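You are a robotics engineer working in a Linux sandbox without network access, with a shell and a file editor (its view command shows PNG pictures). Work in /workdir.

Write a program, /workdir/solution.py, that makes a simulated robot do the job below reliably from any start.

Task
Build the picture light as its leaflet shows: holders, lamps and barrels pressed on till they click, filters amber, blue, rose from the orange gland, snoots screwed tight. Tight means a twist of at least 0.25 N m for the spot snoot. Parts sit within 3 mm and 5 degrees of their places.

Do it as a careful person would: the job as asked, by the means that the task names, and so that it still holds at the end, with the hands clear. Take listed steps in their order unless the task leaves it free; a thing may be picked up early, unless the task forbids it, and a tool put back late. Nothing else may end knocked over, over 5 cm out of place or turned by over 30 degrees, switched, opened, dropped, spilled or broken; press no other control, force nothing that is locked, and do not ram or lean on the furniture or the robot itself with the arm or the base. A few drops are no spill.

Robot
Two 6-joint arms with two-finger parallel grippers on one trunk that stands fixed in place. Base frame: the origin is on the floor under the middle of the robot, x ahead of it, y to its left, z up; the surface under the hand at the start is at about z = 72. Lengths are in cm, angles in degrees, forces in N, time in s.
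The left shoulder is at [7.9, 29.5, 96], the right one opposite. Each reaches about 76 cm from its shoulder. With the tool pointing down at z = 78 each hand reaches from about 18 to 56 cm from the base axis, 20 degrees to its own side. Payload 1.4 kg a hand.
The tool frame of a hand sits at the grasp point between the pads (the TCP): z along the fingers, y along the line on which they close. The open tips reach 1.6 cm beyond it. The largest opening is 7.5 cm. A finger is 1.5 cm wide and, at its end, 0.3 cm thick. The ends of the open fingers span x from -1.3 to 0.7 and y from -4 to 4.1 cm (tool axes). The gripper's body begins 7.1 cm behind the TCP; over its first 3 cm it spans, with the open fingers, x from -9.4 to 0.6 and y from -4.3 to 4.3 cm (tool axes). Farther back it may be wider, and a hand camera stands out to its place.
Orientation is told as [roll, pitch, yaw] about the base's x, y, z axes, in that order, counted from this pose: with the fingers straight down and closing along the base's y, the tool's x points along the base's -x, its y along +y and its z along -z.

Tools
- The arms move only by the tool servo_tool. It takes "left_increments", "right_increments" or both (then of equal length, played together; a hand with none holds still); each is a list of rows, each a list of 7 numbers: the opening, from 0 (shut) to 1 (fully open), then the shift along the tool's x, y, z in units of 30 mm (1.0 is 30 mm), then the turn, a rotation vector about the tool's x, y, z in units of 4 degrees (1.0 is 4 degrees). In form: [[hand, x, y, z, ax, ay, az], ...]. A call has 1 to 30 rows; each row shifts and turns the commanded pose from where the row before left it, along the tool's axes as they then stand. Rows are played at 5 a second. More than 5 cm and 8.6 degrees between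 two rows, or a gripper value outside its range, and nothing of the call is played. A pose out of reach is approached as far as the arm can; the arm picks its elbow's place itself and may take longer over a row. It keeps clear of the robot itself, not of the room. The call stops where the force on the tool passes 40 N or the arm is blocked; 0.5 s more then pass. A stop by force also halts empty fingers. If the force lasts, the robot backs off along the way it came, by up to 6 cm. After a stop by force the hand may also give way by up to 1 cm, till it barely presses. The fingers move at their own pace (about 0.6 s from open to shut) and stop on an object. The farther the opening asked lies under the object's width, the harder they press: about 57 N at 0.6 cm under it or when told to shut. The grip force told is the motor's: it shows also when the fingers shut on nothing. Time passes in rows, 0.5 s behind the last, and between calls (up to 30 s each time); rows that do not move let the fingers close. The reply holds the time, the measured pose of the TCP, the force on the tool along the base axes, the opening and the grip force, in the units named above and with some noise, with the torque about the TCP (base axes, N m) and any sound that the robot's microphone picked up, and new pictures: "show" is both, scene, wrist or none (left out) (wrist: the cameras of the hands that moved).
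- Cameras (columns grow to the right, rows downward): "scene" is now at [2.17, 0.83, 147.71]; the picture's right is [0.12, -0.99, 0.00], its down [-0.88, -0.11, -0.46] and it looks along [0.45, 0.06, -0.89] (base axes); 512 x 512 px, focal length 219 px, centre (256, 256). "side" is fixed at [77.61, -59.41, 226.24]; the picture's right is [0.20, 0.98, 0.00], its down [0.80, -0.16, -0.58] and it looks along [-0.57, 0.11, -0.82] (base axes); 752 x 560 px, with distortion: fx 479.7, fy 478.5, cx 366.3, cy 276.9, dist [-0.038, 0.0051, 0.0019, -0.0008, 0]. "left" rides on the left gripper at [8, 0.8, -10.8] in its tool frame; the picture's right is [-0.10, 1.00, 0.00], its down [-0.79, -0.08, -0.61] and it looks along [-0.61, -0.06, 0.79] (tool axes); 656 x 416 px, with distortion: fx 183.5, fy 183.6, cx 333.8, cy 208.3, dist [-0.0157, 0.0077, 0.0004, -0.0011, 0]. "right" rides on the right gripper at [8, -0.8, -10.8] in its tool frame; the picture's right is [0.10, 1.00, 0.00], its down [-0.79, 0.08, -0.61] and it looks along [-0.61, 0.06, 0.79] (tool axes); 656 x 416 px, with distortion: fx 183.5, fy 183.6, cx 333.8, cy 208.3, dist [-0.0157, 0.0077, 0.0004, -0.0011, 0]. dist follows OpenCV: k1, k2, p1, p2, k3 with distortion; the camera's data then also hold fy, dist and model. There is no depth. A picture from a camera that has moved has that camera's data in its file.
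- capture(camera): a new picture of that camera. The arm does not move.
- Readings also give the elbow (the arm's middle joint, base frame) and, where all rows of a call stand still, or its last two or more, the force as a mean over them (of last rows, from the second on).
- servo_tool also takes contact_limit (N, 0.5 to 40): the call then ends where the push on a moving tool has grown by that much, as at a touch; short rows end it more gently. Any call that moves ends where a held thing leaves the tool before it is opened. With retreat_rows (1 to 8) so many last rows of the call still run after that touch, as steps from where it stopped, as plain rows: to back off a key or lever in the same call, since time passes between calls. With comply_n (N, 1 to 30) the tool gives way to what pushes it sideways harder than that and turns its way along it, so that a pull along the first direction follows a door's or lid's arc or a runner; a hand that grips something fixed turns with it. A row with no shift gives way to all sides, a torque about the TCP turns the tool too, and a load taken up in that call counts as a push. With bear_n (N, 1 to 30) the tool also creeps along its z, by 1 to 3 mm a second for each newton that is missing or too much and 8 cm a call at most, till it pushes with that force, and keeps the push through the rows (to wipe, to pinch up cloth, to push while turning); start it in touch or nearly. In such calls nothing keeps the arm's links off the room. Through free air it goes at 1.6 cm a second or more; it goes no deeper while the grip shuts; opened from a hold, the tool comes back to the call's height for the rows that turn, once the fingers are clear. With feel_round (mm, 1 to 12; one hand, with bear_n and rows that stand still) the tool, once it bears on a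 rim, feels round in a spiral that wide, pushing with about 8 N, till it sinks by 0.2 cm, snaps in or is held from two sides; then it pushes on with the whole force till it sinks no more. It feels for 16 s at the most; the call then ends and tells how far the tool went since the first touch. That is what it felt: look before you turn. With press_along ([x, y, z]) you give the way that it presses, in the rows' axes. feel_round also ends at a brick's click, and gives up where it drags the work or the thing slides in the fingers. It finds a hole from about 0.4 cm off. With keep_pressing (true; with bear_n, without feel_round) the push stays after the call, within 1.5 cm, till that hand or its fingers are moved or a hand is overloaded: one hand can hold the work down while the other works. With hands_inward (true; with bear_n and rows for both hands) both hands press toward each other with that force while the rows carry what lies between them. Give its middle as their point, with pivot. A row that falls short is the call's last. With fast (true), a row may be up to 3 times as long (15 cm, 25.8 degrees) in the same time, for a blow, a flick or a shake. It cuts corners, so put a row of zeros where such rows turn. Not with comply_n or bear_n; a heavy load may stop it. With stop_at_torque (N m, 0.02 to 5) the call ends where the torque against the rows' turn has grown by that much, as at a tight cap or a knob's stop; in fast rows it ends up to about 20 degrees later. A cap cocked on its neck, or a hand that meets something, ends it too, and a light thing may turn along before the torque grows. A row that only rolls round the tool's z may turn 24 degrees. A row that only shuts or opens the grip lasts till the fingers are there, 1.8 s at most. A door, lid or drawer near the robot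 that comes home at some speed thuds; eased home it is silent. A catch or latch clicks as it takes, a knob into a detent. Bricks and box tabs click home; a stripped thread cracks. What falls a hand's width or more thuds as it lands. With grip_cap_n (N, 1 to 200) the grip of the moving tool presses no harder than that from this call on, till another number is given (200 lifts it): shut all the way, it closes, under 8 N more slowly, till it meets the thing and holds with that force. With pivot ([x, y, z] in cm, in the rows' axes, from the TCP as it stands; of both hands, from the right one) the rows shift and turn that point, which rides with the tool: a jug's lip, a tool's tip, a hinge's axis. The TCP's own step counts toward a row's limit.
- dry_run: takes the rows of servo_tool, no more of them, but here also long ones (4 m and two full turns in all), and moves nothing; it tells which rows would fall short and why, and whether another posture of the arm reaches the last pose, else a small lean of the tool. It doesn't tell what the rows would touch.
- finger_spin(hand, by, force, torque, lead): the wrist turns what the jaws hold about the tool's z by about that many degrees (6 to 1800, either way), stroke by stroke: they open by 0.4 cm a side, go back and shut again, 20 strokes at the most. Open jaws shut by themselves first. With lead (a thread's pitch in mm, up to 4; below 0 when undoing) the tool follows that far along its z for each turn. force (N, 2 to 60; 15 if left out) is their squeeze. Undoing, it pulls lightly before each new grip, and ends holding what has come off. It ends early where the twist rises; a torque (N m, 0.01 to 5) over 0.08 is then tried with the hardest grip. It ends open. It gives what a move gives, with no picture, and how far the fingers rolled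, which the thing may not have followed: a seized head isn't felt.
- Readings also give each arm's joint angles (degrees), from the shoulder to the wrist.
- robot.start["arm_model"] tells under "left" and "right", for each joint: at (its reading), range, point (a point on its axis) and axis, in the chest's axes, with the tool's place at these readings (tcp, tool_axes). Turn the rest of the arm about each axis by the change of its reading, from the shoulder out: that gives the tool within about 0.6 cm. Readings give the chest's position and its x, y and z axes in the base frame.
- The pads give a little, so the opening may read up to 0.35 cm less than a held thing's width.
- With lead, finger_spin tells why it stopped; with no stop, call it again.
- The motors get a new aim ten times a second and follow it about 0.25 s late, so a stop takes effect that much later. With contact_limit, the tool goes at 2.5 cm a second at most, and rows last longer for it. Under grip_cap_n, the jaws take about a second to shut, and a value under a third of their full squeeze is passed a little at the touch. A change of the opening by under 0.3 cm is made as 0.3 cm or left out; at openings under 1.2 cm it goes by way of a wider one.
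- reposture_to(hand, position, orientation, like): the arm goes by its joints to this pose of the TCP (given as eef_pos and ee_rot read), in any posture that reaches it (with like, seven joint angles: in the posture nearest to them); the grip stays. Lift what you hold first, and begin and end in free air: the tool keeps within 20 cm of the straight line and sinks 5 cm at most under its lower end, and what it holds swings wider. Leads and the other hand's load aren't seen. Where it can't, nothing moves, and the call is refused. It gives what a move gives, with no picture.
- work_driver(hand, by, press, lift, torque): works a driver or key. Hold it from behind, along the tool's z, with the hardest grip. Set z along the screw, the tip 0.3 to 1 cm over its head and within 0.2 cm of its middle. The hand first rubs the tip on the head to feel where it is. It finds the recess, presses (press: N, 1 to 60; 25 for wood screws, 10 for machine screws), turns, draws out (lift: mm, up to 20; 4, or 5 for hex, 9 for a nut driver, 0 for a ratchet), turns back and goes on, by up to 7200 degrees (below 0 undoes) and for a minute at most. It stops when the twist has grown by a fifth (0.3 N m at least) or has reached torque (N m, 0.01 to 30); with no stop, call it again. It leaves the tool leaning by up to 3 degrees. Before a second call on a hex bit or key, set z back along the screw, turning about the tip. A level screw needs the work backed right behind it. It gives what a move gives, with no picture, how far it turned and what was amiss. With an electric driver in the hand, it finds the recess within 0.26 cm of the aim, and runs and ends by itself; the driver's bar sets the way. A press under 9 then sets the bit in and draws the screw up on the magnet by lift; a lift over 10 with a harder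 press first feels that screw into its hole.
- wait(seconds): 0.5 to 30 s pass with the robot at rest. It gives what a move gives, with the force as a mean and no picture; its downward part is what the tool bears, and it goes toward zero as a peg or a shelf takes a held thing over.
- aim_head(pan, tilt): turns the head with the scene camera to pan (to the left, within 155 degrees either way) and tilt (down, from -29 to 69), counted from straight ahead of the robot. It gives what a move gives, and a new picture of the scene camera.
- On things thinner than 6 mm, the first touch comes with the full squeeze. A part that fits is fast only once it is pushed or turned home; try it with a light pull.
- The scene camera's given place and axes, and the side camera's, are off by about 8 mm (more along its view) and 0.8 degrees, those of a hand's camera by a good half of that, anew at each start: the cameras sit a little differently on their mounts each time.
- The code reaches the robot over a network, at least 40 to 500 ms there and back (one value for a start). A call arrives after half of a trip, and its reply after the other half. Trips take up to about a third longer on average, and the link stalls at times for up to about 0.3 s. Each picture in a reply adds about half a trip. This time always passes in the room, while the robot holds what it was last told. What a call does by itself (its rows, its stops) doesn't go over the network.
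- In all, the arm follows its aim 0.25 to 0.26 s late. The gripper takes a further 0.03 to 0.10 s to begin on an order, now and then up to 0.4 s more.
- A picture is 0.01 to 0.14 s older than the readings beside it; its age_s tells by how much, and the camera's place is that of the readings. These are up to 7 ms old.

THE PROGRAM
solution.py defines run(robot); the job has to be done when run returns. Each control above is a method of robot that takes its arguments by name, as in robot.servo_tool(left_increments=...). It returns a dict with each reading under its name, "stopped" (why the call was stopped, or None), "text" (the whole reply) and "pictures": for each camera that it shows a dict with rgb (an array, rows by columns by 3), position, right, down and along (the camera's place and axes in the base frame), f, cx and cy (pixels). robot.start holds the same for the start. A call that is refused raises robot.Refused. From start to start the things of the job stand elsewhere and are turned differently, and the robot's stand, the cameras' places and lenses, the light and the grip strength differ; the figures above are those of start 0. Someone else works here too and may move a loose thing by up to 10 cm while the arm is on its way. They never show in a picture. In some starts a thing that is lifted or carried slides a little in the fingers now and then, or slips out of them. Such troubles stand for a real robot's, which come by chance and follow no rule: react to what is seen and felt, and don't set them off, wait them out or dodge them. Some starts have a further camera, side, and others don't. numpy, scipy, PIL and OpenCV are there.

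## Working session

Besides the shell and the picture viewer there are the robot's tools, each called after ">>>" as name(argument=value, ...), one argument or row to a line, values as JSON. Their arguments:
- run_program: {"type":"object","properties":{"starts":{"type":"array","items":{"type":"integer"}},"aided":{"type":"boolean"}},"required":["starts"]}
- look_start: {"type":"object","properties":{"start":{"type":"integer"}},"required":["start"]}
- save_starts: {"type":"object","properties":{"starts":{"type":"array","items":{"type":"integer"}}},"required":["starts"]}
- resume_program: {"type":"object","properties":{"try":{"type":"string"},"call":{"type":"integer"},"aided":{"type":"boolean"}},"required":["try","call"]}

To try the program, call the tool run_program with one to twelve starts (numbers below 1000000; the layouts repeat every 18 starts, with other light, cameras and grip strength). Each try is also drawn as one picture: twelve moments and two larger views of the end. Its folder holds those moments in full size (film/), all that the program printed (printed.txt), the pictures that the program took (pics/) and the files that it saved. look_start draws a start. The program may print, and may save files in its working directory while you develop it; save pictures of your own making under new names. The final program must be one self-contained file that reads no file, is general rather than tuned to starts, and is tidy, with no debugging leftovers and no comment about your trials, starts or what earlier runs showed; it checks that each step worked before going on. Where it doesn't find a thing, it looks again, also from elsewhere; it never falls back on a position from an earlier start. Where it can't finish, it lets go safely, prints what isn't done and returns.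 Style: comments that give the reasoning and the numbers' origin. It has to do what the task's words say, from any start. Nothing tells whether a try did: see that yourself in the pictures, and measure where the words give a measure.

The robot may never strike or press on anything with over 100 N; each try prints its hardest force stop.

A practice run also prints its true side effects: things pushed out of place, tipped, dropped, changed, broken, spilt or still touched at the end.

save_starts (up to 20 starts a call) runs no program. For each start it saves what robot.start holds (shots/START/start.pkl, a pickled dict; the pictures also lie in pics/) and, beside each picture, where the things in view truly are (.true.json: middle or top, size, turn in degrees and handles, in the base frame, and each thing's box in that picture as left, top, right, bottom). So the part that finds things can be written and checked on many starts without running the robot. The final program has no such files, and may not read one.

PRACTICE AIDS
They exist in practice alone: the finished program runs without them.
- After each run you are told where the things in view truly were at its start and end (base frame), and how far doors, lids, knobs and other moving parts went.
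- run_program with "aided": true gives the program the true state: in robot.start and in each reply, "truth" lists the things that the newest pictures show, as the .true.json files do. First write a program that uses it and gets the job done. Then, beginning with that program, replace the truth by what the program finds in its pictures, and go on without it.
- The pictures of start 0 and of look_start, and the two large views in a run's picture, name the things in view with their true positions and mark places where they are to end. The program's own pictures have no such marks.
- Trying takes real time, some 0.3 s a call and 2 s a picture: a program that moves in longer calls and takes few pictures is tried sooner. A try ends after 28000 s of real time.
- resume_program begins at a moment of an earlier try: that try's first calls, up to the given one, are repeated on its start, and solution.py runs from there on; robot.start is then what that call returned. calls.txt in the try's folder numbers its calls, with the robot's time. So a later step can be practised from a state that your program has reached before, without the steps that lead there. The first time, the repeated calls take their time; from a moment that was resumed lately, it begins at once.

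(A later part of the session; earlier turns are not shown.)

```bash
cd /workdir/dev/src; cat 75_mount.py 77_screw.py 80_survey.py
```

```text
# ---------------------------------------------------------------------------
# Mounting a part
# ---------------------------------------------------------------------------

LAMP_TOP = 2.6  # cm over the barrel's entry


class Search:
    """Where a socket may truly be, from where it seems to be, judged by how deep each try sank."""

    CELL = 0.04

    def __init__(self, moving, fixed, entry, sightline, free):
        steps = np.arange(-110, 111) * self.CELL
        ground = entry[:3, 3] + np.stack(np.meshgrid(steps, steps, [0], indexing="ij"), -1).reshape(-1, 3)

        def heights(things, side):
            eye = entry[:3, 3] + 2000 * side * Z
            rays = unit(ground - eye)
            return np.clip(2000 * side + cast(eye, rays, things)[0] * rays[:, 2], -9, 9).reshape(len(steps), -1)

        # Chamfers and the play of the stack forgive about one cell on each side.
        top, under = cv2.erode(heights(fixed, 1), np.ones((3, 3))), heights(moving, -1)
        under[:30] = under[-30:] = under[:, :30] = under[:, -30:] = 9
        rows, columns = np.nonzero(under < 1.2)
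        self.sinks = np.array([[np.min(under[rows, columns] - top[rows + i, columns + j], initial=free)
                                for j in range(-30, 31)] for i in range(-30, 31)])
        self.sunk = self.sinks.max()  # less than `free` where the fingers meet the rim before
        self.offsets = np.stack(np.meshgrid(*[steps[95:-95]] * 3, indexing="ij"), -1)
        # A picture tells least of the distance along its line of sight.
        along = self.offsets @ sightline
        across = np.linalg.norm(self.offsets - along[..., None] * sightline, axis=-1)
        self.belief = (1 + (along / 0.4)**2 + (across / 0.17)**2)**-4.0

    def best(self):
        """The offset at which the part is likeliest to go in."""
        chances = fftconvolve(self.belief.sum(2), cv2.GaussianBlur(1.0 * (self.sinks > self.sunk - 0.05), (0, 0), 1.5), "same")
        height = np.average(self.offsets[..., 2], weights=self.belief)
        return np.r_[self.offsets[np.unravel_index(chances.argmax(), chances.shape)][0, :2], height]

    def learn(self, reached):
        """Take in where the part came to rest; gives the chance that this is in the socket."""
        beside = reached - self.offsets
        rows, columns = np.moveaxis(np.clip(np.round(beside[..., :2] / self.CELL).astype(int) + 30, 0, 60), -1, 0)
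        surprise = np.minimum(-beside[..., 2], self.sunk) - self.sinks[rows, columns]
        self.belief *= 0.03 + cv2.GaussianBlur(np.exp(-0.5 * (surprise / 0.07)**2), (0, 0), 1.2)
        self.inside = cv2.dilate(1.0 * (self.sinks[rows, columns] > self.sunk - 0.05), np.ones((3, 3))) * (surprise > -0.1)
        return np.average(self.inside, weights=self.belief)

    def refute(self):
        """Take in that the last try was not in the socket after all."""
        self.belief *= 1 - 0.85 * self.inside


class Mounting:
    """Brings the part that an arm holds into its socket and fixes it there.

    The fits leave about half a millimetre, but a joint that starts to slide jumps by half a
    degree, which is 4 mm for the shoulder. So the large joints only bring the part near. The
    wrist, backed off and returned, sets it over the socket; the shoulder alone then lowers it.
    """

    def __init__(self, bench, arm, slot, spin):
        self.bench, self.arm, self.slot, self.spin = bench, arm, slot, spin
        self.kind, self.stack = arm.held.kind, list(bench.stations[slot].values())
        self.offset, self.clicks = np.zeros(6), arm.clicks

    @property
    def seat(self):
        return seat_of(self.bench, self.kind, self.slot) @ pose(rotation=turn(2, self.spin))

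    @property
    def entry(self):
        return nudged(tilted(self.arm, self.kind, shifted(self.seat, KINDS[self.kind].entry * Z)), self.offset)

    @property
    def part(self):
        return self.arm.tool @ self.arm.held.grip

    @property
    def depth(self):
        return self.entry[2, 3] - self.part[2, 3]

    def joints_for(self, frame):
        return backward(self.arm.base, frame @ inverse(self.arm.held.grip))

    def sight(self):
        """Measure the part, the hand and the socket in one picture."""
        bench, held, view = self.bench, self.arm.held, self.arm.view()
        stand_up(bench)
        if not see_held(bench, view):
            raise Trouble(f"the {held.kind} does not show in the fingers")
        share = fit_to_bar(bench, view)
        note("bar", round(share, 2))
        if share < 0.35:
            bench.bar_lost = True
            raise Trouble("the bar is not where it was")
        held.frame = view.tool @ held.grip
        self.arm.trust(view)
        if self.stack:
            # A holder has some degrees of play in its slot, and all on it sways with it.
            q = fit_things([view], self.stack, [*bench.scene(), held], (0.12, 0.12, 0.04, 1.5, 1.5, 1.5),
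                       (6, 4, 3, 2, 1.5), self.stack[0].frame @ pose(0.6 * Z))
            note("stack", round(q, 2), to_vector(self.stack[0].frame[:3, :3] @ seat_of(bench, "holder", self.slot)[:3, :3].T), self.stack[0].frame[:3, 3] - seat_of(bench, "holder", self.slot)[:3, 3])
        self.sightline = unit(held.middle - view.eye)

    def lowering(self):
        """The joints' turns that bring the part to its entry, by shoulder and wrist.

        Also gives where it would land by the shoulder alone (x, y, z and turn, from the entry),
        and the slopes of these four by the joints.
        """
        part, entry = self.part, self.entry
        slopes = jacobian(self.arm.base, self.arm.joints, part[:3, 3])[[0, 1, 2, 5]]
        wanted = np.r_[entry[:3, 3] - part[:3, 3], to_vector(entry[:3, :3] @ part[:3, :3].T)[2] * (self.kind in KEYED)]
        free = [1, 3, 4, 5] if self.kind in KEYED else [1, 3, 4]
        turns = np.zeros(6)
        turns[free] = np.linalg.solve(slopes[:len(free), free], wanted[:len(free)])
        return turns, slopes[:, 1] * wanted[2] / slopes[2, 1] - wanted, slopes

    def set_wrist(self, tolerance=0.07):
        arm = self.arm
        for _ in range(4):
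            turns, landing, slopes = self.lowering()
            if np.hypot(*landing[:2]) < tolerance and abs(landing[3]) < 0.8:
                return
            sideways = np.linalg.norm(slopes[:2] - np.outer(slopes[:2, 1], slopes[2] / slopes[2, 1]), axis=0)
            needed = np.r_[0, 0, 0, (np.abs(turns) * sideways > 0.6 * tolerance)[3:5], abs(landing[3]) > 0.7]
            way = needed * np.where(slopes[2] > 0, -1, 1)  # backing off then lifts the part
            goal = arm.state.joints + needed * turns
            arm.send([goal - 1.6 * way, goal - 1.6 * way, goal + way * arm.lags], 2)
            arm.lags += 0.3 * needed * (np.clip(way * arm.state.lag, 0.4, 1.1) - arm.lags)

    def swing(self, height):
        """Bring the part to this height over its entry by the shoulder alone."""
        change = np.eye(6)[1] * (self.depth + height) / self.lowering()[2][2, 1]
        change += FRICTION * np.sign(change)
        self.arm.send([self.arm.state.joints + share * change for share in (0.5, 0.7, 0.85, 1)], 2)

    def hover(self, height):
        """Come down to this height over the entry, on the arc that the shoulder will follow."""
        joints = self.joints_for(self.entry)
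        joints[1] += height / jacobian(self.arm.base, joints, self.entry[:3, 3])[2, 1]
        tool = forward(self.arm.base, joints)
        self.arm.follow(self.arm.line_to(shifted(tool, 0.9 * Z), tool), 0.8, rest=2)

    def pass_lamp(self):
        """Bring the barrel's lower end down round its lamp, which leaves it 4 mm on each side."""
        for attempt in range(6):
            self.offset[:3] = turn(2, 140 * attempt) @ [0.25 * (attempt > 1), 0, LAMP_TOP]
            self.hover(0.9)
            self.set_wrist(tolerance=0.1)
            self.swing(-0.9)
            note("lamp passed?", self.part[:3, 3] - self.entry[:3, 3])
            if self.depth > 0.45:
                self.offset[:3] = 0
                return
            self.swing(1.2)
            self.sight()
        raise Trouble("the barrel does not pass over its lamp")

    def approach(self):
        """Bring the part over its socket; gives the search for that, and a height that is clear of it."""
        arm = self.arm
        # A lamp stands in the way of its barrel, which must first be set right over it.
        proud = [part for part in self.stack if (self.kind, part.kind) == ("barrel", "lamp")]
        go_above(self.bench, arm, self.entry @ inverse(arm.held.grip), 4 + LAMP_TOP * bool(proud), HARDEST if self.kind in CLICKING else 8)
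        self.sight()
        if proud:
            self.pass_lamp()
        hand = Thing("hand", self.entry @ inverse(arm.held.grip), hand_solids(arm.state.width)[:2])
        search = Search([arm.held.at(self.entry), hand], [self.bench.bar, *(part for part in self.stack if part not in proud)],
                        self.entry, self.sightline, 0.3 if self.kind in CLICKING else 0.42)
        note("hover", round(0.55 - search.sinks[22:-22, 22:-22].min(), 2), "sunk", search.sunk, "in-area mm2", 0.16 * np.sum(search.sinks >= search.sunk - 0.05), search.best())
        return search, 0.55 - search.sinks[22:-22, 22:-22].min()

    def enter(self, fix=True):
        """Try the part on its socket till it is in, each time where that is now likeliest."""
        fix = fix and self.kind in CLICKING
        search, height = self.approach()
        self.hover(height)
        self.set_wrist(tolerance=0.12)
        for attempt in range(24):
            if attempt % 4 == 0:
                self.sight()
            self.offset = np.r_[search.best(), 0, 0, (self.kind in KEYED) * min(attempt / 2, 5) * np.sin(2.4 * attempt)]
            self.set_wrist()
            self.swing(-0.45 - search.sunk)
            reached = self.part[:3, 3] - self.entry[:3, 3] + self.offset[:3]
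            chance = search.learn(reached)
            note("peck", attempt, "aim", 10 * self.offset[:3], "reached", 10 * reached, "chance", round(chance, 2), truth_near(self.arm.reply, self.seat[:3, 3], 1.5, self.kind))
            # A press that brings no click does no harm, so it is tried on a small chance.
            if chance < (0.2 if fix else 0.8):
                self.swing(height + 0.2)
                if self.depth < -0.3:
                    continue  # else it sticks, as it does only in its socket
            self.straighten()
            if not fix or self.press():
                return
            search.refute()
            self.hover(height)
            if self.depth > KINDS[self.kind].entry - 0.3:
                return  # it stays down against the pull, so it has caught unheard
        raise Trouble(f"the {self.kind} does not find its socket")

    def straighten(self):
        """Tip the part upright about its lower end, which a light push keeps in the socket."""
        for _ in range(2):
            part = self.part
            tilt = np.degrees(np.cross(part[:3, 2], Z))
            if np.linalg.norm(tilt) > 1:
                path = [self.joints_for(nudged(part, np.r_[0, 0, 0, share * tilt])) for share in np.linspace(0.2, 1, 5)]
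                self.arm.follow(path, 1.0, push=6)
                note("straight", np.degrees(np.cross(self.part[:3, 2], Z)), self.part[:3, 3] - self.seat[:3, 3], self.arm.state.force)

    def press(self):
        """Push straight down, harder and harder, till the part clicks."""
        arm = self.arm
        anchor, per_newton = arm.state.joints, arm.lead(arm.joints, self.part[:3, 3], 1.0)
        force = 6
        for goal in (14, 22, 28, 33, HARDEST):
            arm.send(anchor + np.outer(np.linspace(force, goal, 4)[1:], per_newton), 2)
            force = goal
            note("press", goal, self.part[:3, 3] - self.seat[:3, 3], arm.state.force, arm.clicks > self.clicks)
            if arm.clicks > self.clicks:
                break
        arm.send(anchor + np.outer(np.linspace(force, 2, 5)[1:], per_newton), 2)
        note("unloaded", self.part[:3, 3] - self.seat[:3, 3], arm.state.force)
        return arm.clicks > self.clicks


class Screwing:
    """Turns a snoot that sits on its barrel till it is tight.

    Its thread is right-handed and three turns long. A far snoot is reached only with the hand
    leaning, so the strokes go about the snoot's axis and not about the tool's.
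    """

    HOLD = KINDS["snoot"].hold
    OPENING = HOLD.width + 1.4
    TIGHT = 0.38  # N m over the twist of free turning: the 0.25 asked, and more than the reading's error

    def __init__(self, bench, slot):
        self.bench, self.snoot, self.free_twists = bench, bench.stations[slot]["snoot"], [0.09]
        stand_up(bench)
        swings, options = np.arange(-130, 131, 10), []
        for self.arm in bench.arms:
            for self.lean in range(-30, 51, 5):
                costs = cramp(bench, self.arm, self.tools(swings), self.OPENING, bench.stations[slot].values())
                # Long strokes are quicker. Their last 10 degrees are kept for drawing tight.
                options += [(costs[low:high + 1].max() + 30 / (high - low - 1), self.arm, self.lean, swings[high], swings[low + 1])
                            for low in range(len(swings)) for high in range(low + 3, min(low + 14, len(swings)))]
        cost, self.arm, self.lean, self.first, self.last = min(options, key=lambda option: option[0])
        note("sweep", round(cost, 1), self.arm.side, self.lean, self.first, self.last)
        if cost == np.inf:
            raise Trouble("no hand has room to turn the snoot")

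    @property
    def outward(self):
        return heading(self.snoot.frame[:3, 3] - self.arm.base[:3, 3])

    @property
    def swing(self):
        return wrapped(heading(self.arm.tool[:3, 1]) - 90 - self.outward)

    @property
    def twist(self):
        """What resists the turn about the snoot's axis, in N m."""
        state, lever = self.arm.state, self.arm.tool[:3, 3] - self.snoot.frame[:3, 3]
        return state.torque[2] + np.cross(lever, state.force)[2] / 100

    def tools(self, swings):
        return pose(self.snoot.frame[:3, 3] + 0.15 * Z) @ inverse(grip_at(self.HOLD, self.lean, self.outward + swings))

    def swing_to(self, goal, pace, **options):
        """Take the hand round the snoot, `pace` degrees a row."""
        swings = np.linspace(self.swing, goal, int(abs(goal - self.swing) / 7.5) + 2)[1:]
        self.arm.follow(list(backward(self.arm.base, self.tools(swings))), pace / 2, rest=2, **options)

    def grasp_at(self, swing):
        if self.arm.state.grip > 5:
            self.arm.grip(self.OPENING)
        self.swing_to(swing, 8)
        self.arm.grip(0)
        if abs(self.arm.state.width - self.HOLD.width) > 0.4:
            raise Trouble("the fingers did not close on the snoot")

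    def draw_tight(self):
        """Turn on in small steps, and tell whether the twist comes."""
        twists = []
        for goal in self.swing - 1.5 * np.arange(1, 8):
            self.swing_to(goal, 1.5, push=5)
            twists.append(self.twist - np.median(self.free_twists))
            if min(twists[-2:]) > self.TIGHT and len(twists) > 1:
                break
        note("draw", np.round(twists, 2), tr(self.arm, self.snoot.frame[:3, 3]))
        # Where the barrel turns along in its holder first, the twist stays lower.
        return np.mean(twists[-2:]) > 0.28

    def stroke(self):
        """One stroke clockwise. Tells whether the snoot then holds."""
        self.grasp_at(self.first)
        start, holds = self.swing, False
        while not holds and self.swing > self.last + 4:
            try:
                # A stop comes 0.25 s late, so the last half turn goes slowly.
                self.swing_to(self.last, 8 if self.snoot.turned + start - self.last < 950 else 2, push=5, stop_at_torque=0.2)
                self.free_twists.append(self.twist)
                break
            except Trouble:
                holds = self.draw_tight()
        self.snoot.turned += start - self.swing
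        note("stroke", round(self.snoot.turned), round(self.twist, 2), self.arm.state.force, tr(self.arm, self.snoot.frame[:3, 3]))
        return holds

    def undo(self):
        while self.snoot.turned > -60:
            self.grasp_at(self.last)
            self.swing_to(self.first, 8, stop_at_torque=0.8)
            self.snoot.turned -= self.first - self.last

    def tighten(self):
        """Tells whether the snoot came tight; if not, it is left loose on its barrel."""
        arm, holds = self.arm, False
        arm.opening = FULL_OPENING
        go_above(self.bench, arm, self.tools(self.first), APPROACH)
        look_round(self.bench, arm)
        reach_for(arm, self.tools(self.first))
        while not holds and self.snoot.turned < 1700:
            holds = self.stroke()
        if holds and self.snoot.turned < 800:  # it has jammed askew
            self.undo()
            holds = False
        self.snoot.fast = holds
        self.swing_to(self.swing + 1, 1)
        let_go(arm)
        return holds

# ---------------------------------------------------------------------------
# The first look at the bench
# ---------------------------------------------------------------------------

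# Place, lean and yaw of the left hand (mirrored for the right). Together they show all
# that lies in reach, and they bend each joint differently, which tells the offsets apart.
FIRST_LOOKS = [(30, 30, 92, 0, 10), (40, 28, 93, 15, -55), (33, 16, 90, -5, -80), (30, 8, 93, 5, -15), (41, 4, 91, 25, 25)]

# Places on the board (to the hand's side, ahead) with lean and yaw; the last two are for the boxes to the right.
OVERVIEW = [(5, -7, 0, 20), (5, 12, 15, 20), (22, 12, 15, 0), (22, -7, 0, -20), (40, -7, 0, 0), (40, 14, 15, 0),
            (52, 12, 10, -20), (52, -6, 0, -30)]


def calibrate(bench):
    """Find the bar and the board, and the arms' errors. Returns the pictures taken."""
    for arm in bench.arms:
        arm.forget_aim()
    # Till more is known, keep 10 cm over the table and off whatever stands to the far left.
    bench.around = [Thing("unseen", pose(), [block(200, 200, 60, 82, UNKNOWN), block(200, 40, 60, 102, UNKNOWN, at=(0, 66))])]
    views = []
    for further in (0, 6, -4):
        for arm in bench.arms:
            for x, y, z, lean, yaw in FIRST_LOOKS:
                tool = leaning(arm, np.array([x + further, y * arm.outward, z]), lean + 2 * further, yaw * arm.outward)
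                try:
                    bench.travel(arm, backward(arm.base, tool))
                    views.append(arm.view())
                except Trouble:
                    continue
        if bench.calibration.begin(views):
            return views
    raise Trouble("the bar was not found")


def overview(bench, aslant=0):
    """Pictures down on the whole board and its ends, one by one."""
    for arm in bench.arms[::-1]:
        for aside, ahead, lean, yaw in OVERVIEW[:6 if arm.side == "left" else 8]:
            target = apply(bench.board.frame, np.array([[-aside * arm.outward, ahead, 0]]))[0]
            view = bench.look_at(arm, target, 27, lean, yaw * arm.outward + aslant)
            if view:
                yield view


def survey(bench, views):
    """Add an overview to the pictures, and improve the calibration by it."""
    bench.around = [*surroundings(bench.board), Thing("unseen", bench.board.frame, [block(130, 40, 0, 8.5, UNKNOWN)])]
    for view in overview(bench):
        views.append(view)
        bench.calibration.refine(views, (5, 3, 2), [bench.bar, bench.board])
    bench.calibration.refine(views, (2, 1.5), [bench.bar, bench.board])
    bench.around = surroundings(bench.board)
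```

```bash
cd /workdir/dev/src; cat 82_find.py 90_main.py; cat ../mk.sh
```

```text
# ---------------------------------------------------------------------------
# Finding the parts, however they lie
# ---------------------------------------------------------------------------

# Where, within some 3 cm, the things next to the board's right end stand in its frame.
NEIGHBOURS = {"feeder": (59, 13, 0), "stamp": (54.5, -2.5, 0), "pastels": (54.5, -13.5, 0)}
# A true part's edges match by 0.55 to 0.9. A wrong guess's stay under 0.5, or under 0.6 where
# another part lies.
FOUND, SURE = 0.53, 0.62


def floor_under(bench, points):
    """The height of the table, the board or a rack at these places."""
    eye = np.array([40, 0, 5000.0])
    rays = unit(points.reshape(-1, 3) - eye)
    return (eye[2] + cast(eye, rays, [bench.table, bench.board])[0] * rays[:, 2]).reshape(points.shape[:-1])


def best_views(views, point, count):
    """The views that show this point best: near, and clear of the picture's border and the hand."""
    def shows(view):
        corners = point + 3 * np.array([X, -X, Y, -Y, Z])
        return (view.inside(view.pixels(corners), 4).all()
                and np.isinf(cast(view.eye, unit(corners - view.eye), [view.hand])[0]).mean() > 0.7)

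    return list(islice(filter(shows, sorted(views, key=lambda view: np.linalg.norm(view.eye - point))), count))


def best_guesses(views, guesses, others, shifts):
    """Each guessed thing at the shift that suits it best, with its score; the best first."""
    scored = []
    for guess in guesses:
        scores = edge_match(views, guess, others, shifts)
        scored.append((scores.max(), guess.at(shifted(guess.frame, shifts[scores.argmax()]))))
    return sorted(scored, key=lambda pair: -pair[0])


def find_neighbours(bench, views):
    for kind, place in NEIGHBOURS.items():
        guesses = [Thing(kind, bench.board.frame @ pose(place, turn(2, yaw))) for yaw in range(-9, 10, 3)]
        near, others = best_views(views, guesses[0].middle, 4), [Thing("desk", bench.board.frame), *bench.scene()]
        score, thing = best_guesses(near, guesses, others, lattice(4, 0.2))[0]
        note("neighbour", kind, round(score, 2), (inverse(bench.board.frame) @ thing.frame)[:2, 3])
        bench.neighbours.append(thing if score > 0.3 else guesses[3])


def find_gland(bench, views):
    """The slots' numbers, counted from the orange gland."""
    scores = []
    for yaw in (0, 180):
        gland = Thing("gland", bench.bar.frame @ pose(rotation=turn(2, yaw)))
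        scores.append(edge_match(best_views(views, gland.middle, 8), gland, bench.scene(), lattice(0.3, 0.1)).max())
    note("gland", np.round(scores, 2))
    if max(scores) < min(scores) + 0.2:
        raise Trouble("the orange gland does not show")
    return [0, 1, 2] if scores[0] > scores[1] else [2, 1, 0]


def novelty(view, things):
    """For every other pixel: 1 where something hides the floor, 0 where not, nan where none is expected."""
    tones = view.tones[::2, ::2]
    pixels = 2.0 * np.stack(np.meshgrid(*map(np.arange, tones.shape[1::-1])), -1).reshape(-1, 2)
    paints = cast(view.eye, view.rays(pixels), [*things, view.hand])[1].reshape(tones.shape[:2])
    result = np.full(paints.shape, np.nan, np.float32)
    for paint, likes in {WOOD: [WOOD], RACK: [RACK], TABLE: [TABLE, MAT], MAT: [TABLE, MAT]}.items():
        usual = [np.median(tones[paints == like], 0) for like in likes if np.sum(paints == like) > 100]
        if usual:
            change = tones[paints == paint] - np.array(usual)[:, None]
            light = change.mean(-1)
            # Shadows may halve the light, but they keep the hue.
            hue = np.linalg.norm(change - light[..., None], axis=-1)
            result[paints == paint] = np.clip(np.max([hue / 0.1, light / 0.2, -light / 0.35], 0).min(0) - 1, 0, 1)
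    return result


def candidates(bench, views, near=None):
    """Places where the floor is hidden from all sides by something unknown, the clearest first."""
    local = np.stack(np.meshgrid(np.arange(-47, 57, 0.5), np.arange(-24, 25, 0.5), [0], indexing="ij"), -1)[:, :, 0]
    ground = apply(bench.board.frame, local)
    ground[..., 2] = floor_under(bench, ground)
    points = np.concatenate([ground + height * Z for height in (0.8, 1.8, 3, 4.2)])
    votes, weights = np.zeros((2, *points.shape[:2]))
    things = [Thing("desk", bench.board.frame), *bench.scene(bench.table)]
    for view in views:
        pixels = view.pixels(points)
        values = cv2.remap(novelty(view, things), (pixels / 2).astype(np.float32), None, cv2.INTER_LINEAR)
        weight = (view.inside(pixels, 2) & np.isfinite(values)) * (30 / np.linalg.norm(points - view.eye, axis=-1))**2
        votes, weights = votes + weight * np.nan_to_num(values), weights + weight
    shares = np.max([cv2.GaussianBlur(layer, (0, 0), 1.8) for layer in np.split(votes / (weights + 0.2), 4)], 0)
    # A part is a blob of a few cm, where the table's edge is a line and clutter a field.
    shares -= 0.7 * np.maximum(*(cv2.morphologyEx(shares, cv2.MORPH_OPEN, np.ones(size)) for size in ((25, 1), (1, 25))))
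    shares *= clearance((ground + 1.5 * Z)[..., None, :], bench.scene(bench.table, bench.board)) > 1
    shares *= near is None or np.linalg.norm(ground[..., :2] - near[:2], axis=-1) < 15
    places = []
    while shares.max() > 0.17:
        cell = np.unravel_index(shares.argmax(), shares.shape)
        places.append(ground[cell])
        shares = shares * (np.linalg.norm(ground - ground[cell], axis=-1) > 3.5)
    return places


def attitudes(kind, toppled):
    """The poses in which a part may lie over the origin: standing, or also toppled or half off the board."""
    rests = [(tilt, roll) for tilt, roll, _ in RESTS[kind]] + [(20, 0)] * (kind not in KEYED)
    poses = []
    for tilt, roll in rests if toppled else rests[:1]:
        step = 360 if tilt % 180 == 0 and kind != "holder" else 45 if tilt == 20 else 15
        for direction in np.arange(0, 180 if tilt % 180 == 0 else 360, step):
            poses.append(pose(rotation=turn(2, direction)) @ resting(kind, tilt, roll))
    return poses


def laid_flat(bench, part):
    """The part's pose in the nearest of its ways to rest on a level floor."""
    axis, middle = part.frame[:3, 2], part.middle
    miss = min((tilt - angle_between(axis, Z) for tilt, _, _ in RESTS[part.kind]), key=abs)
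    frame = pose(middle, from_vector(miss * unit(np.cross(Z, axis)))) @ pose(-middle) @ part.frame
    corners = apply(frame, part.corners)
    floors = floor_under(bench, corners[corners[:, 2] < corners[:, 2].min() + 0.3])
    return shifted(frame, (np.percentile(floors, 70) - corners[:, 2].min()) * Z)


def tipped(bench, part, frame):
    """The part's pose when it stands with one side on a step of the floor and the other below it."""
    points = outline(part.solids, 0.25)
    for _ in range(3):
        middle, corners = part.at(frame).middle, apply(frame, points)
        floors, levers = floor_under(bench, corners), corners[:, :2] - middle[:2]
        # The lowest place for its weight, put a little to the low side, with no corner under the floor.
        downhill = -unit((floors - floors.mean()) @ levers)
        rise, *slopes = linprog([1, *(0.8 * downhill)], -np.c_[np.ones(len(levers)), levers], corners[:, 2] - floors,
                                bounds=[(None, None), (-0.3, 0.3), (-0.3, 0.3)]).x
        frame = pose(middle + rise * Z, from_vector(np.degrees([slopes[1], -slopes[0], 0]))) @ pose(-middle) @ frame
    return frame


def settle(bench, views, part, others):
    """Fit the part to the views, by preference in a pose that the floor explains. Returns its score."""
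    fit_things(views, [part], others, (0.5, 0.5, 0.3, 6, 6, 8), (4, 3, 2, 1.5))
    guesses = [part.at(laid_flat(bench, part))]
    standing = abs(guesses[0].frame[2, 2]) > 0.9
    if standing and part.kind not in KEYED:
        frame = tipped(bench, part, guesses[0].frame)
        guesses += [part.at(frame)] * int(abs(frame[2, 2]) < 0.99)
    for guess in guesses:
        fit_things(views, [guess], others, LYING[:2] + (0.1,) + LYING[3:], (4, 3, 2, 1.5))
    # A picture may be off by 2 mm. An outline tells little of a standing part's tilt.
    guesses = [part, *(guess for guess in guesses if np.linalg.norm(guess.middle - part.middle) < 1)]
    scores = np.array([edge_match(views, guess, others, lattice(0.2, 0.1), apart=True)[0] for guess in guesses])
    scores[1:] += 0.12 if standing else 0.04
    part.frame = guesses[scores.argmax()].frame
    return scores.max() - (0.12 if standing else 0.04) * (scores.argmax() > 0)


def identify(bench, views, place, toppled, hints=()):
    """The missing part that fits best near this place, and how well."""
    views, others = best_views(views, place + 2 * Z, 6), [Thing("desk", bench.board.frame), *bench.scene()]
    shifts = lattice(2.7 if toppled else 2, 0.225)
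    floors = np.unique(floor_under(bench, place + shifts).round(1))
    shifts = np.concatenate([shifts + (floor - place[2]) * Z for floor in floors])
    guesses = [Thing(kind, shifted(attitude, place), FAR_SHAPES[kind])
               for kind in set(bench.missing) for attitude in attitudes(kind, toppled)]
    best = best_guesses(views[:3], guesses, others, shifts)[:5 if toppled else 2]
    parts = [*hints, *(part for score, part in best if score > 0.3)]
    fits = [(settle(bench, views, part, others), part) for part in parts if len(views) > 1]
    return max((fit for fit in fits if clearance(fit[1].middle[None], bench.scene(bench.board)) > 0.8),
               key=lambda fit: fit[0], default=(0, None))


def fitted(bench, views):
    views = list(filter(None, views))
    for view in views:
        fit_camera(view, [bench.bar, bench.board], bench.scene())
    return views


def views_of(bench, place, distance):
    """Pictures of the place from three sides, by the nearer free hand."""
    arm = min(bench.arms, key=lambda arm: np.linalg.norm(place - arm.base[:3, 3]) + 100 * bool(arm.held))
    out = heading(place - arm.base[:3, 3])
    return fitted(bench, (bench.look_at(arm, place, distance, lean, out + yaw) for lean, yaw in ((0, -70), (25, 0), (0, 70))))


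def find_parts(bench, views, near=None):
    """Add to the loose parts those of the missing ones that these views lead to."""
    for place in candidates(bench, views, near):
        score, part = identify(bench, views, place, False)
        if score > SURE and angle_between(part.frame[:3, 2], Z) < 2:
            bench.loose.append(Thing(part.kind, part.frame))
    # What does not plainly stand upright is looked at from close by.
    places, looked = candidates(bench, views, near)[:48] if bench.missing else [], []
    for first in range(0, len(places), 6):
        guesses = [identify(bench, views, place, True) for place in places[first:first + 6]]
        for score, guess in sorted(guesses, key=lambda fit: -fit[0]):
            if score < 0.47 or not bench.missing or clearance(guess.middle[None], bench.loose + looked) < 0.8:
                continue
            place = np.r_[guess.middle[:2], floor_under(bench, guess.middle)]
            hints = [guess.at(guess.frame)] * (guess.kind in bench.missing)
            close, part = identify(bench, views_of(bench, guess.middle, 19) + views, place, True, hints)
            note("lying?", place, round(score, 2), guess.kind, round(close, 2), part and (part.kind, int(angle_between(part.frame[:3, 2], Z))))
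            looked.append(guess)
            if close > FOUND:
                bench.loose.append(Thing(part.kind, part.frame))


def on_socket(bench, views, kind, slot):
    """A part of this kind as it would lie on or in its socket, and how well the views show it there."""
    guesses = [Thing(kind, shifted(seat_of(bench, kind, slot), share * KINDS[kind].entry * Z)) for share in (0, 0.5, 1)]
    part = best_guesses(views, guesses, bench.scene(), lattice(1, 0.1))[0][1]
    fit_things(views, [part], bench.scene(), (0.3, 0.3, 0.3, 3, 3, 3), (3, 2, 1.5))
    return edge_match(views, part, bench.scene(), lattice(0.1, 0.1), apart=True)[0], part


def find_bar_again(bench):
    """Look for a bar that has been moved by up to 10 cm."""
    views = list(filter(None, views_of(bench, bench.bar.middle, 30)))
    before = bench.bar.frame
    if not views or find_bar(bench, views, 10.5) < 0.35:
        bench.bar.frame = before
        raise Trouble("the bar was not found again")
    bench.bar_lost = False


def find_again(bench, kind, slots, aslant):
    """Look for a missing part: first round its last known place, then everywhere."""
    count, near = bench.missing.count(kind), bench.last_place
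    if near is not None:
        views = views_of(bench, np.r_[near[:2], BOARD_TOP + 3], 27)
        for slot in slots:
            score, part = on_socket(bench, views, kind, slot)
            note("on socket?", slot, round(score, 2))
            if score > SURE and kind in bench.missing:
                bench.loose.append(part)
        find_parts(bench, views, near)
    if bench.missing.count(kind) == count:
        find_parts(bench, fitted(bench, overview(bench, aslant)))


# ---------------------------------------------------------------------------
# The job
# ---------------------------------------------------------------------------

EASY = 4  # up to this cost, no better way is looked for


def back_off(bench):
    """After trouble: learn whether the hands still hold their parts, and raise them."""
    for arm in bench.arms:
        arm.failed, arm.task = arm.failed + [arm.task] * (arm.task is not None), None
        if arm.held and abs(arm.state.width - arm.held.hold.width) > 0.5:
            bench.last_place, arm.held = arm.tool[:3, 3], None
        if not arm.held and arm.state.grip > 5:
            arm.grip(arm.state.width + 2)
        if arm_room(arm, arm.joints, arm.state.width, bench.scene(), enough=6) < 5:
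            with suppress(Trouble):
                arm.follow(arm.line_to(shifted(arm.tool, APPROACH * Z)), 1.0, contact_limit=25)


class Stage:
    """One step of the leaflet: a part of this kind goes on at each of the slots."""

    def __init__(self, bench, kind, slots):
        self.bench, self.kind, self.all_slots = bench, kind, slots
        self.plan, self.spare, self.troubles = None, {}, 0

    @property
    def slots(self):
        return [slot for slot in self.all_slots if self.kind not in self.bench.stations[slot]]

    @property
    def unfinished(self):
        stations = self.bench.stations
        return [slot for slot in self.all_slots if slot in self.slots or not stations[slot][self.kind].fast]

    def fetch(self, plan):
        """Take up the part of this plan."""
        cost, arm, hold, grip = plan.first_grasp()
        if cost > EASY:
            plan.allow_stops()
            cost, arm, hold, grip = plan.first_grasp()
        note("FETCH", self.kind, plan.part.middle, "tilt", int(angle_between(plan.part.frame[:3, 2], Z)), "slot", plan.slot, arm.side, "cost", round(cost, 1), "lean", lean_of(grip).round(), "width", hold.width)
        if cost == np.inf:
            self.bench.lose(plan.part)
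            raise Trouble(f"no hand can get at the {self.kind}")
        self.plan = plan
        # A part that is found at its place again and again is there, though it shows badly.
        take(self.bench, arm, plan.part, hold, grip, 0.42 - 0.04 * self.troubles)

    def choose(self):
        """Share out the parts among the slots, and begin with the easiest."""
        parts = [part for part in self.bench.loose if part.kind == self.kind]
        plans = [{slot: Plan(self.bench, part, slot) for slot in self.slots} for part in parts]
        costs = [{slot: min(plan.first_grasp()[0], 12) for slot, plan in own.items()} for own in plans]
        totals = {slots: sum(own[slot] for own, slot in zip(costs, slots)) for slots in permutations(self.slots, len(parts))}
        best = min(totals, key=totals.get)
        k = min(range(len(parts)), key=lambda k: costs[k][best[k]])
        self.spare = {slot: min(total for slots, total in totals.items() if slots[k] == slot) - costs[k][slot]
                      for slot in self.slots}
        return plans[k][best[k]]

    def best_seat(self, arm, keyed):
        """The cost, slot and turn with which the held part is best mounted, minding the other parts."""
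        seats = [(*(values[0] for values in seat_costs(self.bench, arm, self.kind, slot, arm.held.grip[None], keyed)), slot)
                 for slot in self.slots]
        return min(seats, key=lambda seat: seat[0] + self.spare[seat[2]])

    def set_aside(self, arm, limit=np.inf):
        """Put the held part down, unless that costs more than the limit."""
        cost, frame = self.plan.best_stop(arm)
        note("stop?", round(cost, 1), round(limit, 1), frame[:3, 3], int(angle_between(frame[:3, 2], Z)))
        if cost < limit:
            put_down(self.bench, arm, frame)
        return cost < limit

    def deliver(self, arm):
        """Mount the held part, or put it down where it can be taken better."""
        bench, part = self.bench, arm.held
        cost, spin, slot = self.best_seat(arm, self.kind == "holder")
        cost = cost if part.hold is self.plan.hold and part.tries < 2 else np.inf
        if cost > EASY and self.set_aside(arm, cost):
            return
        if cost == np.inf:
            raise Trouble(f"the {self.kind} can be neither mounted nor put down")
        part.tries += 1
        if self.kind == "lamp":
            see_plug(bench, arm)
            if self.best_seat(arm, True)[0] > cost + STANDING_BY:
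                # With its pins in a holder's slot it stands safely, to be taken from another side.
                mounting = Mounting(bench, arm, slot, spin)
                mounting.enter(fix=False)
                part.frame = shifted(mounting.seat, KINDS["lamp"].entry * Z)
                bench.loose.append(part)
                let_go(arm)
                return
            cost, spin, slot = self.best_seat(arm, True)
        note("MOUNT", self.kind, slot, "cost", round(cost, 1), "spin", spin)
        mounting = Mounting(bench, arm, slot, spin)
        mounting.enter()
        part.frame, part.fast, part.turned = mounting.seat, self.kind in CLICKING, 0
        bench.stations[slot][self.kind] = part
        let_go(arm)

    def finish(self, slot):
        """Screw a snoot tight, or see that a filter lies in its barrel; if not, it is mounted anew."""
        bench, station = self.bench, self.bench.stations[slot]
        if self.kind == "snoot":
            if not Screwing(bench, slot).tighten():
                bench.loose.append(station.pop("snoot"))
                raise Trouble("the snoot did not take its thread")
            return
        views = views_of(bench, station[self.kind].middle, 17)
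        del station[self.kind]
        fit_things(views, list(station.values()), bench.scene(), (0.12, 0.12, 0.04, 1.5, 1.5, 1.5), (4, 3, 2, 1.5),
                   station["holder"].frame @ pose(0.6 * Z))
        score, part = on_socket(bench, views, self.kind, slot)
        off = inverse(station["barrel"].frame @ pose(FILTER.seat * Z)) @ part.frame
        note("filter", round(score, 2), off[:3, 3], angle_between(off[:3, 2], Z).round(1))
        part.fast = score > FOUND and np.linalg.norm(off[:3, 3]) < 0.25 and angle_between(off[:3, 2], Z) < 4
        if part.fast:
            station[self.kind] = part
            return
        bench.loose += [part] * int(score > FOUND)
        bench.last_place = part.middle
        raise Trouble(f"the {self.kind} filter does not lie in its barrel")

    def step(self):
        bench = self.bench
        holding = [arm for arm in bench.arms if arm.held]
        placed = [slot for slot in self.unfinished if slot not in self.slots]
        if bench.bar_lost:
            find_bar_again(bench)
        elif holding:
            self.deliver(holding[0])
        elif placed:
            self.finish(placed[0])
        elif self.kind in bench.missing and (bench.last_place is not None or bench.missing.count(self.kind) == len(self.slots)):
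            find_again(bench, self.kind, self.slots, (0, 40, -40)[self.troubles % 3])
            bench.last_place = None
            if bench.missing.count(self.kind) == len(self.slots):
                raise Trouble(f"no {self.kind} was found")
        else:
            self.fetch(self.choose())

    def carry_out(self):
        for _ in range(20 * len(self.all_slots)):
            if not self.unfinished or self.troubles > 3 + 2 * len(self.all_slots):
                break
            try:
                self.step()
            except Trouble as trouble:
                note("TROUBLE", trouble)
                self.troubles += 1
                back_off(self.bench)
            after_step(self)
        return not self.unfinished


def clear_behind(bench):
    """Bring forward the parts that the growing light would put out of reach."""
    def ease(part):
        hold = KINDS[part.kind].hold
        return handling(bench, part, part.frame[None], grips_of(part.kind, hold), hold).min()

    for part in [part for part in bench.loose if part.kind != "holder"]:
        now = ease(part)
        for slot, station in enumerate(bench.stations):
            for kind in list(KINDS)[:list(KINDS).index(part.kind) + 1]:
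                station[kind] = Thing(kind, seat_of(bench, kind, slot))
        later = ease(part)
        bench.stations = [{}, {}, {}]
        if later > max(now + 2, EASY):
            stage = Stage(bench, part.kind, [])
            try:
                stage.fetch(Plan(bench, part, None))
            except Trouble:
                back_off(bench)
            empty_hands(stage)


def empty_hands(stage):
    """Put down what a hand holds: at a good place if that works, else wherever it comes to rest."""
    for arm in stage.bench.arms:
        for _ in range(3):
            try:
                if arm.held:
                    stage.set_aside(arm)
            except Trouble:
                back_off(stage.bench)


def prepare(bench):
    """Find everything; returns the leaflet's steps."""
    TAG[0] = "cal"
    views = calibrate(bench)
    TAG[0] = "survey"
    survey(bench, views)
    TAG[0] = "close"; pickle.dump(bench.calibration.numbers, open("cal.pkl", "wb"))
    order = find_gland(bench, views)
    find_neighbours(bench, views)
    find_parts(bench, views)
    if bench.missing:
        find_parts(bench, fitted(bench, overview(bench, 40)) + views)
    TAG[0] = None; compare(bench); checkpoint("found", order)
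    return order


def stages_for(bench, order):
    return [Stage(bench, kind, [order[FILTERS.index(kind)]] if kind in FILTERS else order) for kind in KINDS]
#!/bin/bash
(cat /workdir/dev/src/*.py /workdir/dev/xpick.py /workdir/dev/xbase.py; cat) > /workdir/solution.py
python3 -m pyflakes /workdir/solution.py 2>/dev/null | grep -i undefined; python3 -m py_compile /workdir/solution.py
```

```bash
cd /workdir/dev; cat xpick.py xbase.py; cat lib.py; cat sub.py; ls ../runs | tr '\n' ' '
```

```text
import pickle,sys,os,time
np.set_printoptions(precision=2,suppress=True,linewidth=200)
ROBOT=[None]
class Pk(pickle.Pickler):
    def persistent_id(s,o):
        if o is not None and o is ROBOT[0]: return 'robot'
        if type(o) is list:
            for k,v in SHAPES.items():
                if o is v: return 'S:'+k
        if isinstance(o,type) and globals().get(o.__name__) is o and o.__name__!='Rotation': return o.__name__
class Upk(pickle.Unpickler):
    def persistent_load(s,n): return ROBOT[0] if n=='robot' else SHAPES[n[2:]] if n[:2]=='S:' else globals()[n]
def dump(o,f):
    with open(f,'wb') as h: Pk(h).dump(o)
def undump(f): return Upk(open(f,'rb')).load()
LOG=[];BENCH=[None];TAG=[None];CALL0=[0];NOW=[0.]
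def note(*a): print('[%d %.0fs]'%(CALL0[0]+len(LOG)-1,NOW[0]),*a,file=OUT[0],flush=True)
OUT=[sys.stdout]
class Spy:
    def __init__(s,r): s.r=r;s.start=r.start;s.Refused=r.Refused;LOG.append(dict(fn='start',kw={},rep=dict(r.start),aim={},tag=None))
    def __getattr__(s,n):
        if n.startswith('__'): raise AttributeError(n)
        def f(**kw):
            rep=getattr(s.r,n)(**kw);B=BENCH[0];NOW[0]=rep.get('time_s',NOW[0])
            LOG.append(dict(fn=n,kw=kw,rep=dict(rep),aim={a.side:None if a.aim is None else a.aim.copy() for a in B.arms} if B else {},tag=TAG[0]))
            if n=='capture' and B:
                LOG[-1]['state']=dict(base={a.side:a.base.copy() for a in B.arms},errors={a.side:a.errors.copy() for a in B.arms},held={a.side:(a.held.kind,a.held.grip.copy()) for a in B.arms if a.held},
                    things=[(t.kind,t.frame.copy()) for t in B.scene(B.table)],nbuilt=len(B.built))
            for l in rep['text'].split('\n'):
                if n!='dry_run' and l.strip() and not l.startswith(('left','right','chest','head','time_s','picture','taken','stops so far')): note('  |',n,l[:300])
            return rep
        return f
def checkpoint(name,state=None):
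    n=CALL0[0]+len(LOG)-1;dump((n,BENCH[0],state),name+'.ck');note('CHECKPOINT',name,'call',n)
_Bench=Bench.__init__
def _init(s,robot): _Bench(s,robot);BENCH[0]=s
Bench.__init__=_init
_run=globals().get('run')
def run(robot):
    OUT[0]=open('out.txt','w');t0=time.time()
    robot=ROBOT[0]=Spy(robot);state=None
    try:
        if 'main' not in globals(): return _run(robot)
        if RESUME:
            CALL0[0],B,state=undump('/workdir/runs/'+RESUME+'.ck');BENCH[0]=B
            for a in B.arms: a.read(robot.start)
        else: B=Bench(robot)
        main(robot,B,state)
    except Exception:
        import traceback;traceback.print_exc(file=OUT[0])
    finally: note('real',round(time.time()-t0),'cpu',round(time.process_time()));pickle.dump(LOG,open('log.pkl','wb'));OUT[0].flush()
RESUME=None
NAMES={'lamp holder':'holder','spot lamp':'lamp','spot barrel':'barrel','spot snoot':'snoot','rose filter':'rose','blue filter':'blue','amber filter':'amber'}
def truth_parts(B):
    T={}
    for e in LOG:
        for t in e['rep'].get('truth',[]): T[(t['name'],tuple(t['centre']))]=t
    T=list(T.values());b=[t for t in T if t['name']=='ceiling bar'][0];P=[]
    M=B.bar.frame@pose(rotation=turn(2,180*(b['yaw']>0)))@inverse(pose([*b['centre'][:2],BOARD_TOP],turn(2,b['yaw']))@pose([.9,0,0]))
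    for t in T:
        if t['name'] in NAMES:
            p=Thing(NAMES[t['name']],pose(rotation=turn(2,t['yaw'])@turn(0,t['tilt'] or 0)));p.frame=M@shifted(p.frame,np.array(t['centre'])-p.middle);P.append(p)
            if not t['tilt']: p.frame[2,3]=BOARD_TOP
    return P
def truth_near(rep,at,r=3.5,kind=None):
    return ' '.join('%s%s y%.0f t%s'%(t['name'][-6:],t['centre'],t['yaw'],t.get('tilt')) for t in rep.get('truth',[]) if 'yaw' in t and ((t['name']=='ceiling bar' and not kind) or np.hypot(*(np.array(t['centre'][:2])-at[:2]))<r) and (not kind or NAMES.get(t['name']) in (kind,KINDS[kind].socket)))
import glob,os,sys,pickle
_d='/workdir/dev/src'
for _f in sorted(glob.glob(_d+'/*.py')): exec(compile(open(_f).read(),_f,'exec'))
exec(open('/workdir/dev/xpick.py').read())
note=lambda *a:None
def overlay(view,things,others=(),scale=3,crop=None,found=None,label=None):
    im=cv2.resize(view.rgb[...,::-1],None,fx=scale,fy=scale,interpolation=cv2.INTER_CUBIC)
    def dot(p,c):
        for x,y in (p+.5)*scale-.5: cv2.circle(im,(int(round(x*4)),int(round(y*4))),3,c,-1,cv2.LINE_8,2)
    for t in things:
        oth=[o for o in list(things)+list(others) if o is not t]
        if t.kind=='hand':
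            for s in t.solids:
                for a,b in s.edge_ends: dot(np.clip(view.pixels(apply(t.frame,np.linspace(a,b,25))),-9,999),(255,255,0))
            continue
        p,n,c=Edges.expected(view,t,oth,3.0)
        dot(view.pixels(apply(t.frame,p)),(0,255,0))
    for e in found or []: dot(e.targets,(0,0,255))
    if crop is not None:
        x0,y0,x1,y1=[int(c) for c in crop];P=300*scale
        im=cv2.copyMakeBorder(im,P,P,P,P,0)[P+y0*scale:P+y1*scale,P+x0*scale:P+x1*scale].copy()
    cv2.putText(im,str(getattr(view,'i','')) if label is None else label,(3,12),0,.45,(0,255,255))
    return im
def sheet(ims,cols,out='/workdir/dev/m.png'):
    h=max(i.shape[0] for i in ims);w=max(i.shape[1] for i in ims)
    W=np.zeros((h*((len(ims)+cols-1)//cols),w*cols,3),np.uint8)
    for k,i in enumerate(ims): W[k//cols*h:k//cols*h+i.shape[0],k%cols*w:k%cols*w+i.shape[1]]=i
    cv2.imwrite(out,W)
def load(run,tags=None):
    log=pickle.load(open(run+'/log.pkl','rb'))
    arms={s:ArmModel(s,log[0]['rep']) for s in('left','right')};V=[];last=None
    for i,e in enumerate(log):
        if 'left_eef_pos' in e['rep']: last=e
        if (tags is None or e.get('tag') in tags):
            for side,c in e['rep'].get('pictures',{}).items():
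                if side in arms:
                    v=View(arms[side],c,State(side,arms[side].given_base,last['rep'],last['aim'].get(side)));v.i=i;v.last=last;v.entry=e;V.append(v)
    return log,arms,V
def loadcal(run,tags=('cal','survey')):
    log,arms,V=load(run,tags);C=Calibration([arms['left'],arms['right']]);f=run+'/cal2.pkl'
    if not os.path.exists(f):
        x=pickle.load(open(run+'/cal.pkl','rb'))
        if len(x)==30:
            W=load(run,('cal','survey'))[2]
            for v in W: v.arm=arms[v.arm.side]
            C.begin([v for v in W if v.entry['tag']=='cal']);[v.place() for v in W];print(C.refine(W,(7,5,4,3,2,2,1.5),[C.bar,C.board]));x=C.numbers
        pickle.dump(x,open(f,'wb'))
    C.numbers=pickle.load(open(f,'rb'));C.cameras([],C.numbers);C.bar.frame,C.board.frame=flat_pose(C.numbers[36:39]),flat_pose(C.numbers[39:])
    for v in V:v.place()
    return log,C,V
def captures(run,start=None):
    """views of an experiment, each with .things and .held as the program had them before the picture"""
    run='/workdir/runs/'+run;log=pickle.load(open(run+'/log.pkl','rb'));st=pickle.load(open('/workdir/runs/'+start+'/log.pkl','rb'))[0]['rep'] if start else log[0]['rep'];V=[];last=None
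    for i,e in enumerate(log):
        if 'left_eef_pos' in e['rep']: last=e
        if 'state' in e:
            side=e['kw']['camera'];S=e['state'];a=ArmModel(side,st);a.adopt(S['errors'][side]);a.base=S['base'][side]
            v=View(a,e['rep']['pictures'][side],State(side,a.given_base,last['rep'],last['aim'].get(side)));v.i=i;v.entry=e;v.things=[Thing(k,f) for k,f in S["things"] if k in SHAPES];v.held=a.held=None
            if side in S['held']: k,g=S['held'][side];v.held=a.held=Thing(k,v.tool@g);v.held.grip=g
            v.built=v.things[2:2+S['nbuilt']];V.append(v)
    return V
def around(v,p,r=45): c=v.pixels(np.array([p]))[0];return (c[0]-r,c[1]-r,c[0]+r,c[1]+r)
def sub(p,*pairs):
    s=open('/workdir/dev/src/'+p).read()
    for a,b in pairs:
        assert a in s,(p,a); s=s.replace(a,b)
    open('/workdir/dev/src/'+p,'w').write(s)
002_start3 003_start0 005_start0 006_start0 007_start0 008_start0 010_start18 010_start19 010_start20 010_start21 010_start22 010_start23 010_start24 010_start25 010_start26 011_start27 011_start28 011_start29 011_start30 011_start31 011_start32 011_start33 011_start34 011_start35 012_start0 013_start0 014_start0 015_start0 016_start0 017_start0 018_start0 019_start0 020_start0 021_start0 022_start0 023_start0 024_start0 025_start0 026_start0 027_start0 028_start0 029_start0 030_start0 031_start0 032_start0 033_start36 033_start37 033_start38 033_start39 033_start40 033_start41 033_start42 033_start43 033_start44 034_start36 035_start36 036_start0 036_start18 036_start3 037_start36 038_start36 039_start36 040_start45 040_start46 040_start47 040_start48 040_start49 040_start50 040_start51 040_start52 040_start53 
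```

```bash
cd /workdir/dev; cp -r src old/src_1228c; cat t46.py; grep -h "\] plug" ../runs/040_start*/out.txt ../runs/038_start36/out.txt | wc -l; for r in 038_start36 040_start45 040_start46 040_start47 040_start48 040_start49 040_start50 040_start51 040_start52 040_start53; do echo $r $(grep -h "\] plug" ../runs/$r/out.txt | sed 's/ [0-9]*s\] plug/:/' | tr '\n' ' '); done
```

```text
exec(open('/workdir/dev/lib.py').read())
ims=[]
for run in ('040_start46','040_start53'):
    n,B,st=undump(f'/workdir/runs/{run}/found.ck');log=pickle.load(open(f'/workdir/runs/{run}/log.pkl','rb'))
    T={tuple(np.round(t['centre'])):t for e in log[:n] for t in e['rep'].get('truth',[]) if t['name']=='spot lamp'}
    c=[np.array(t['centre']) for t in T.values() if min(np.linalg.norm(p.middle-t['centre']) for p in B.loose)>2.5][0];print(c,apply(inverse(B.board.frame),c[None]))
    _,C,V=loadcal('/workdir/runs/'+run,('cal','survey','close'))
    V=[v for v in V if v.i<=n and v.inside(v.pixels(c[None]),5).all()];V.sort(key=lambda v:np.linalg.norm(v.eye-c))
    for v in V[:8]: ims.append(overlay(v,[],scale=3,crop=around(v,c,30),label='%d %s %.0f'%(v.i,v.entry['tag'],np.linalg.norm(v.eye-c))))
sheet(ims,8)
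13
038_start36 [252: 144.0 0.35 -0.01 [-0.17 -0.07 0.96] [259: 6.0 0.69 0.08 [-0.45 -0.1 0.37] [293: 63.0 0.75 0.02 [-0.63 -0.09 -0.17] [328: 160.5 0.36 -0.11 [-0.67 -0.04 0.63]
040_start45
040_start46
040_start47
040_start48 [345: 0.71 43.4 [381: 0.66 91.2 [438: 0.66 135.1 [471: 0.58 1.6
040_start49 [207: 0.71 38.2 [243: 0.68 68.6 [373: 0.74 130.2
040_start50 [310: 0.76 69.7 [321: 0.56 138.4
040_start51
040_start52
040_start53
```

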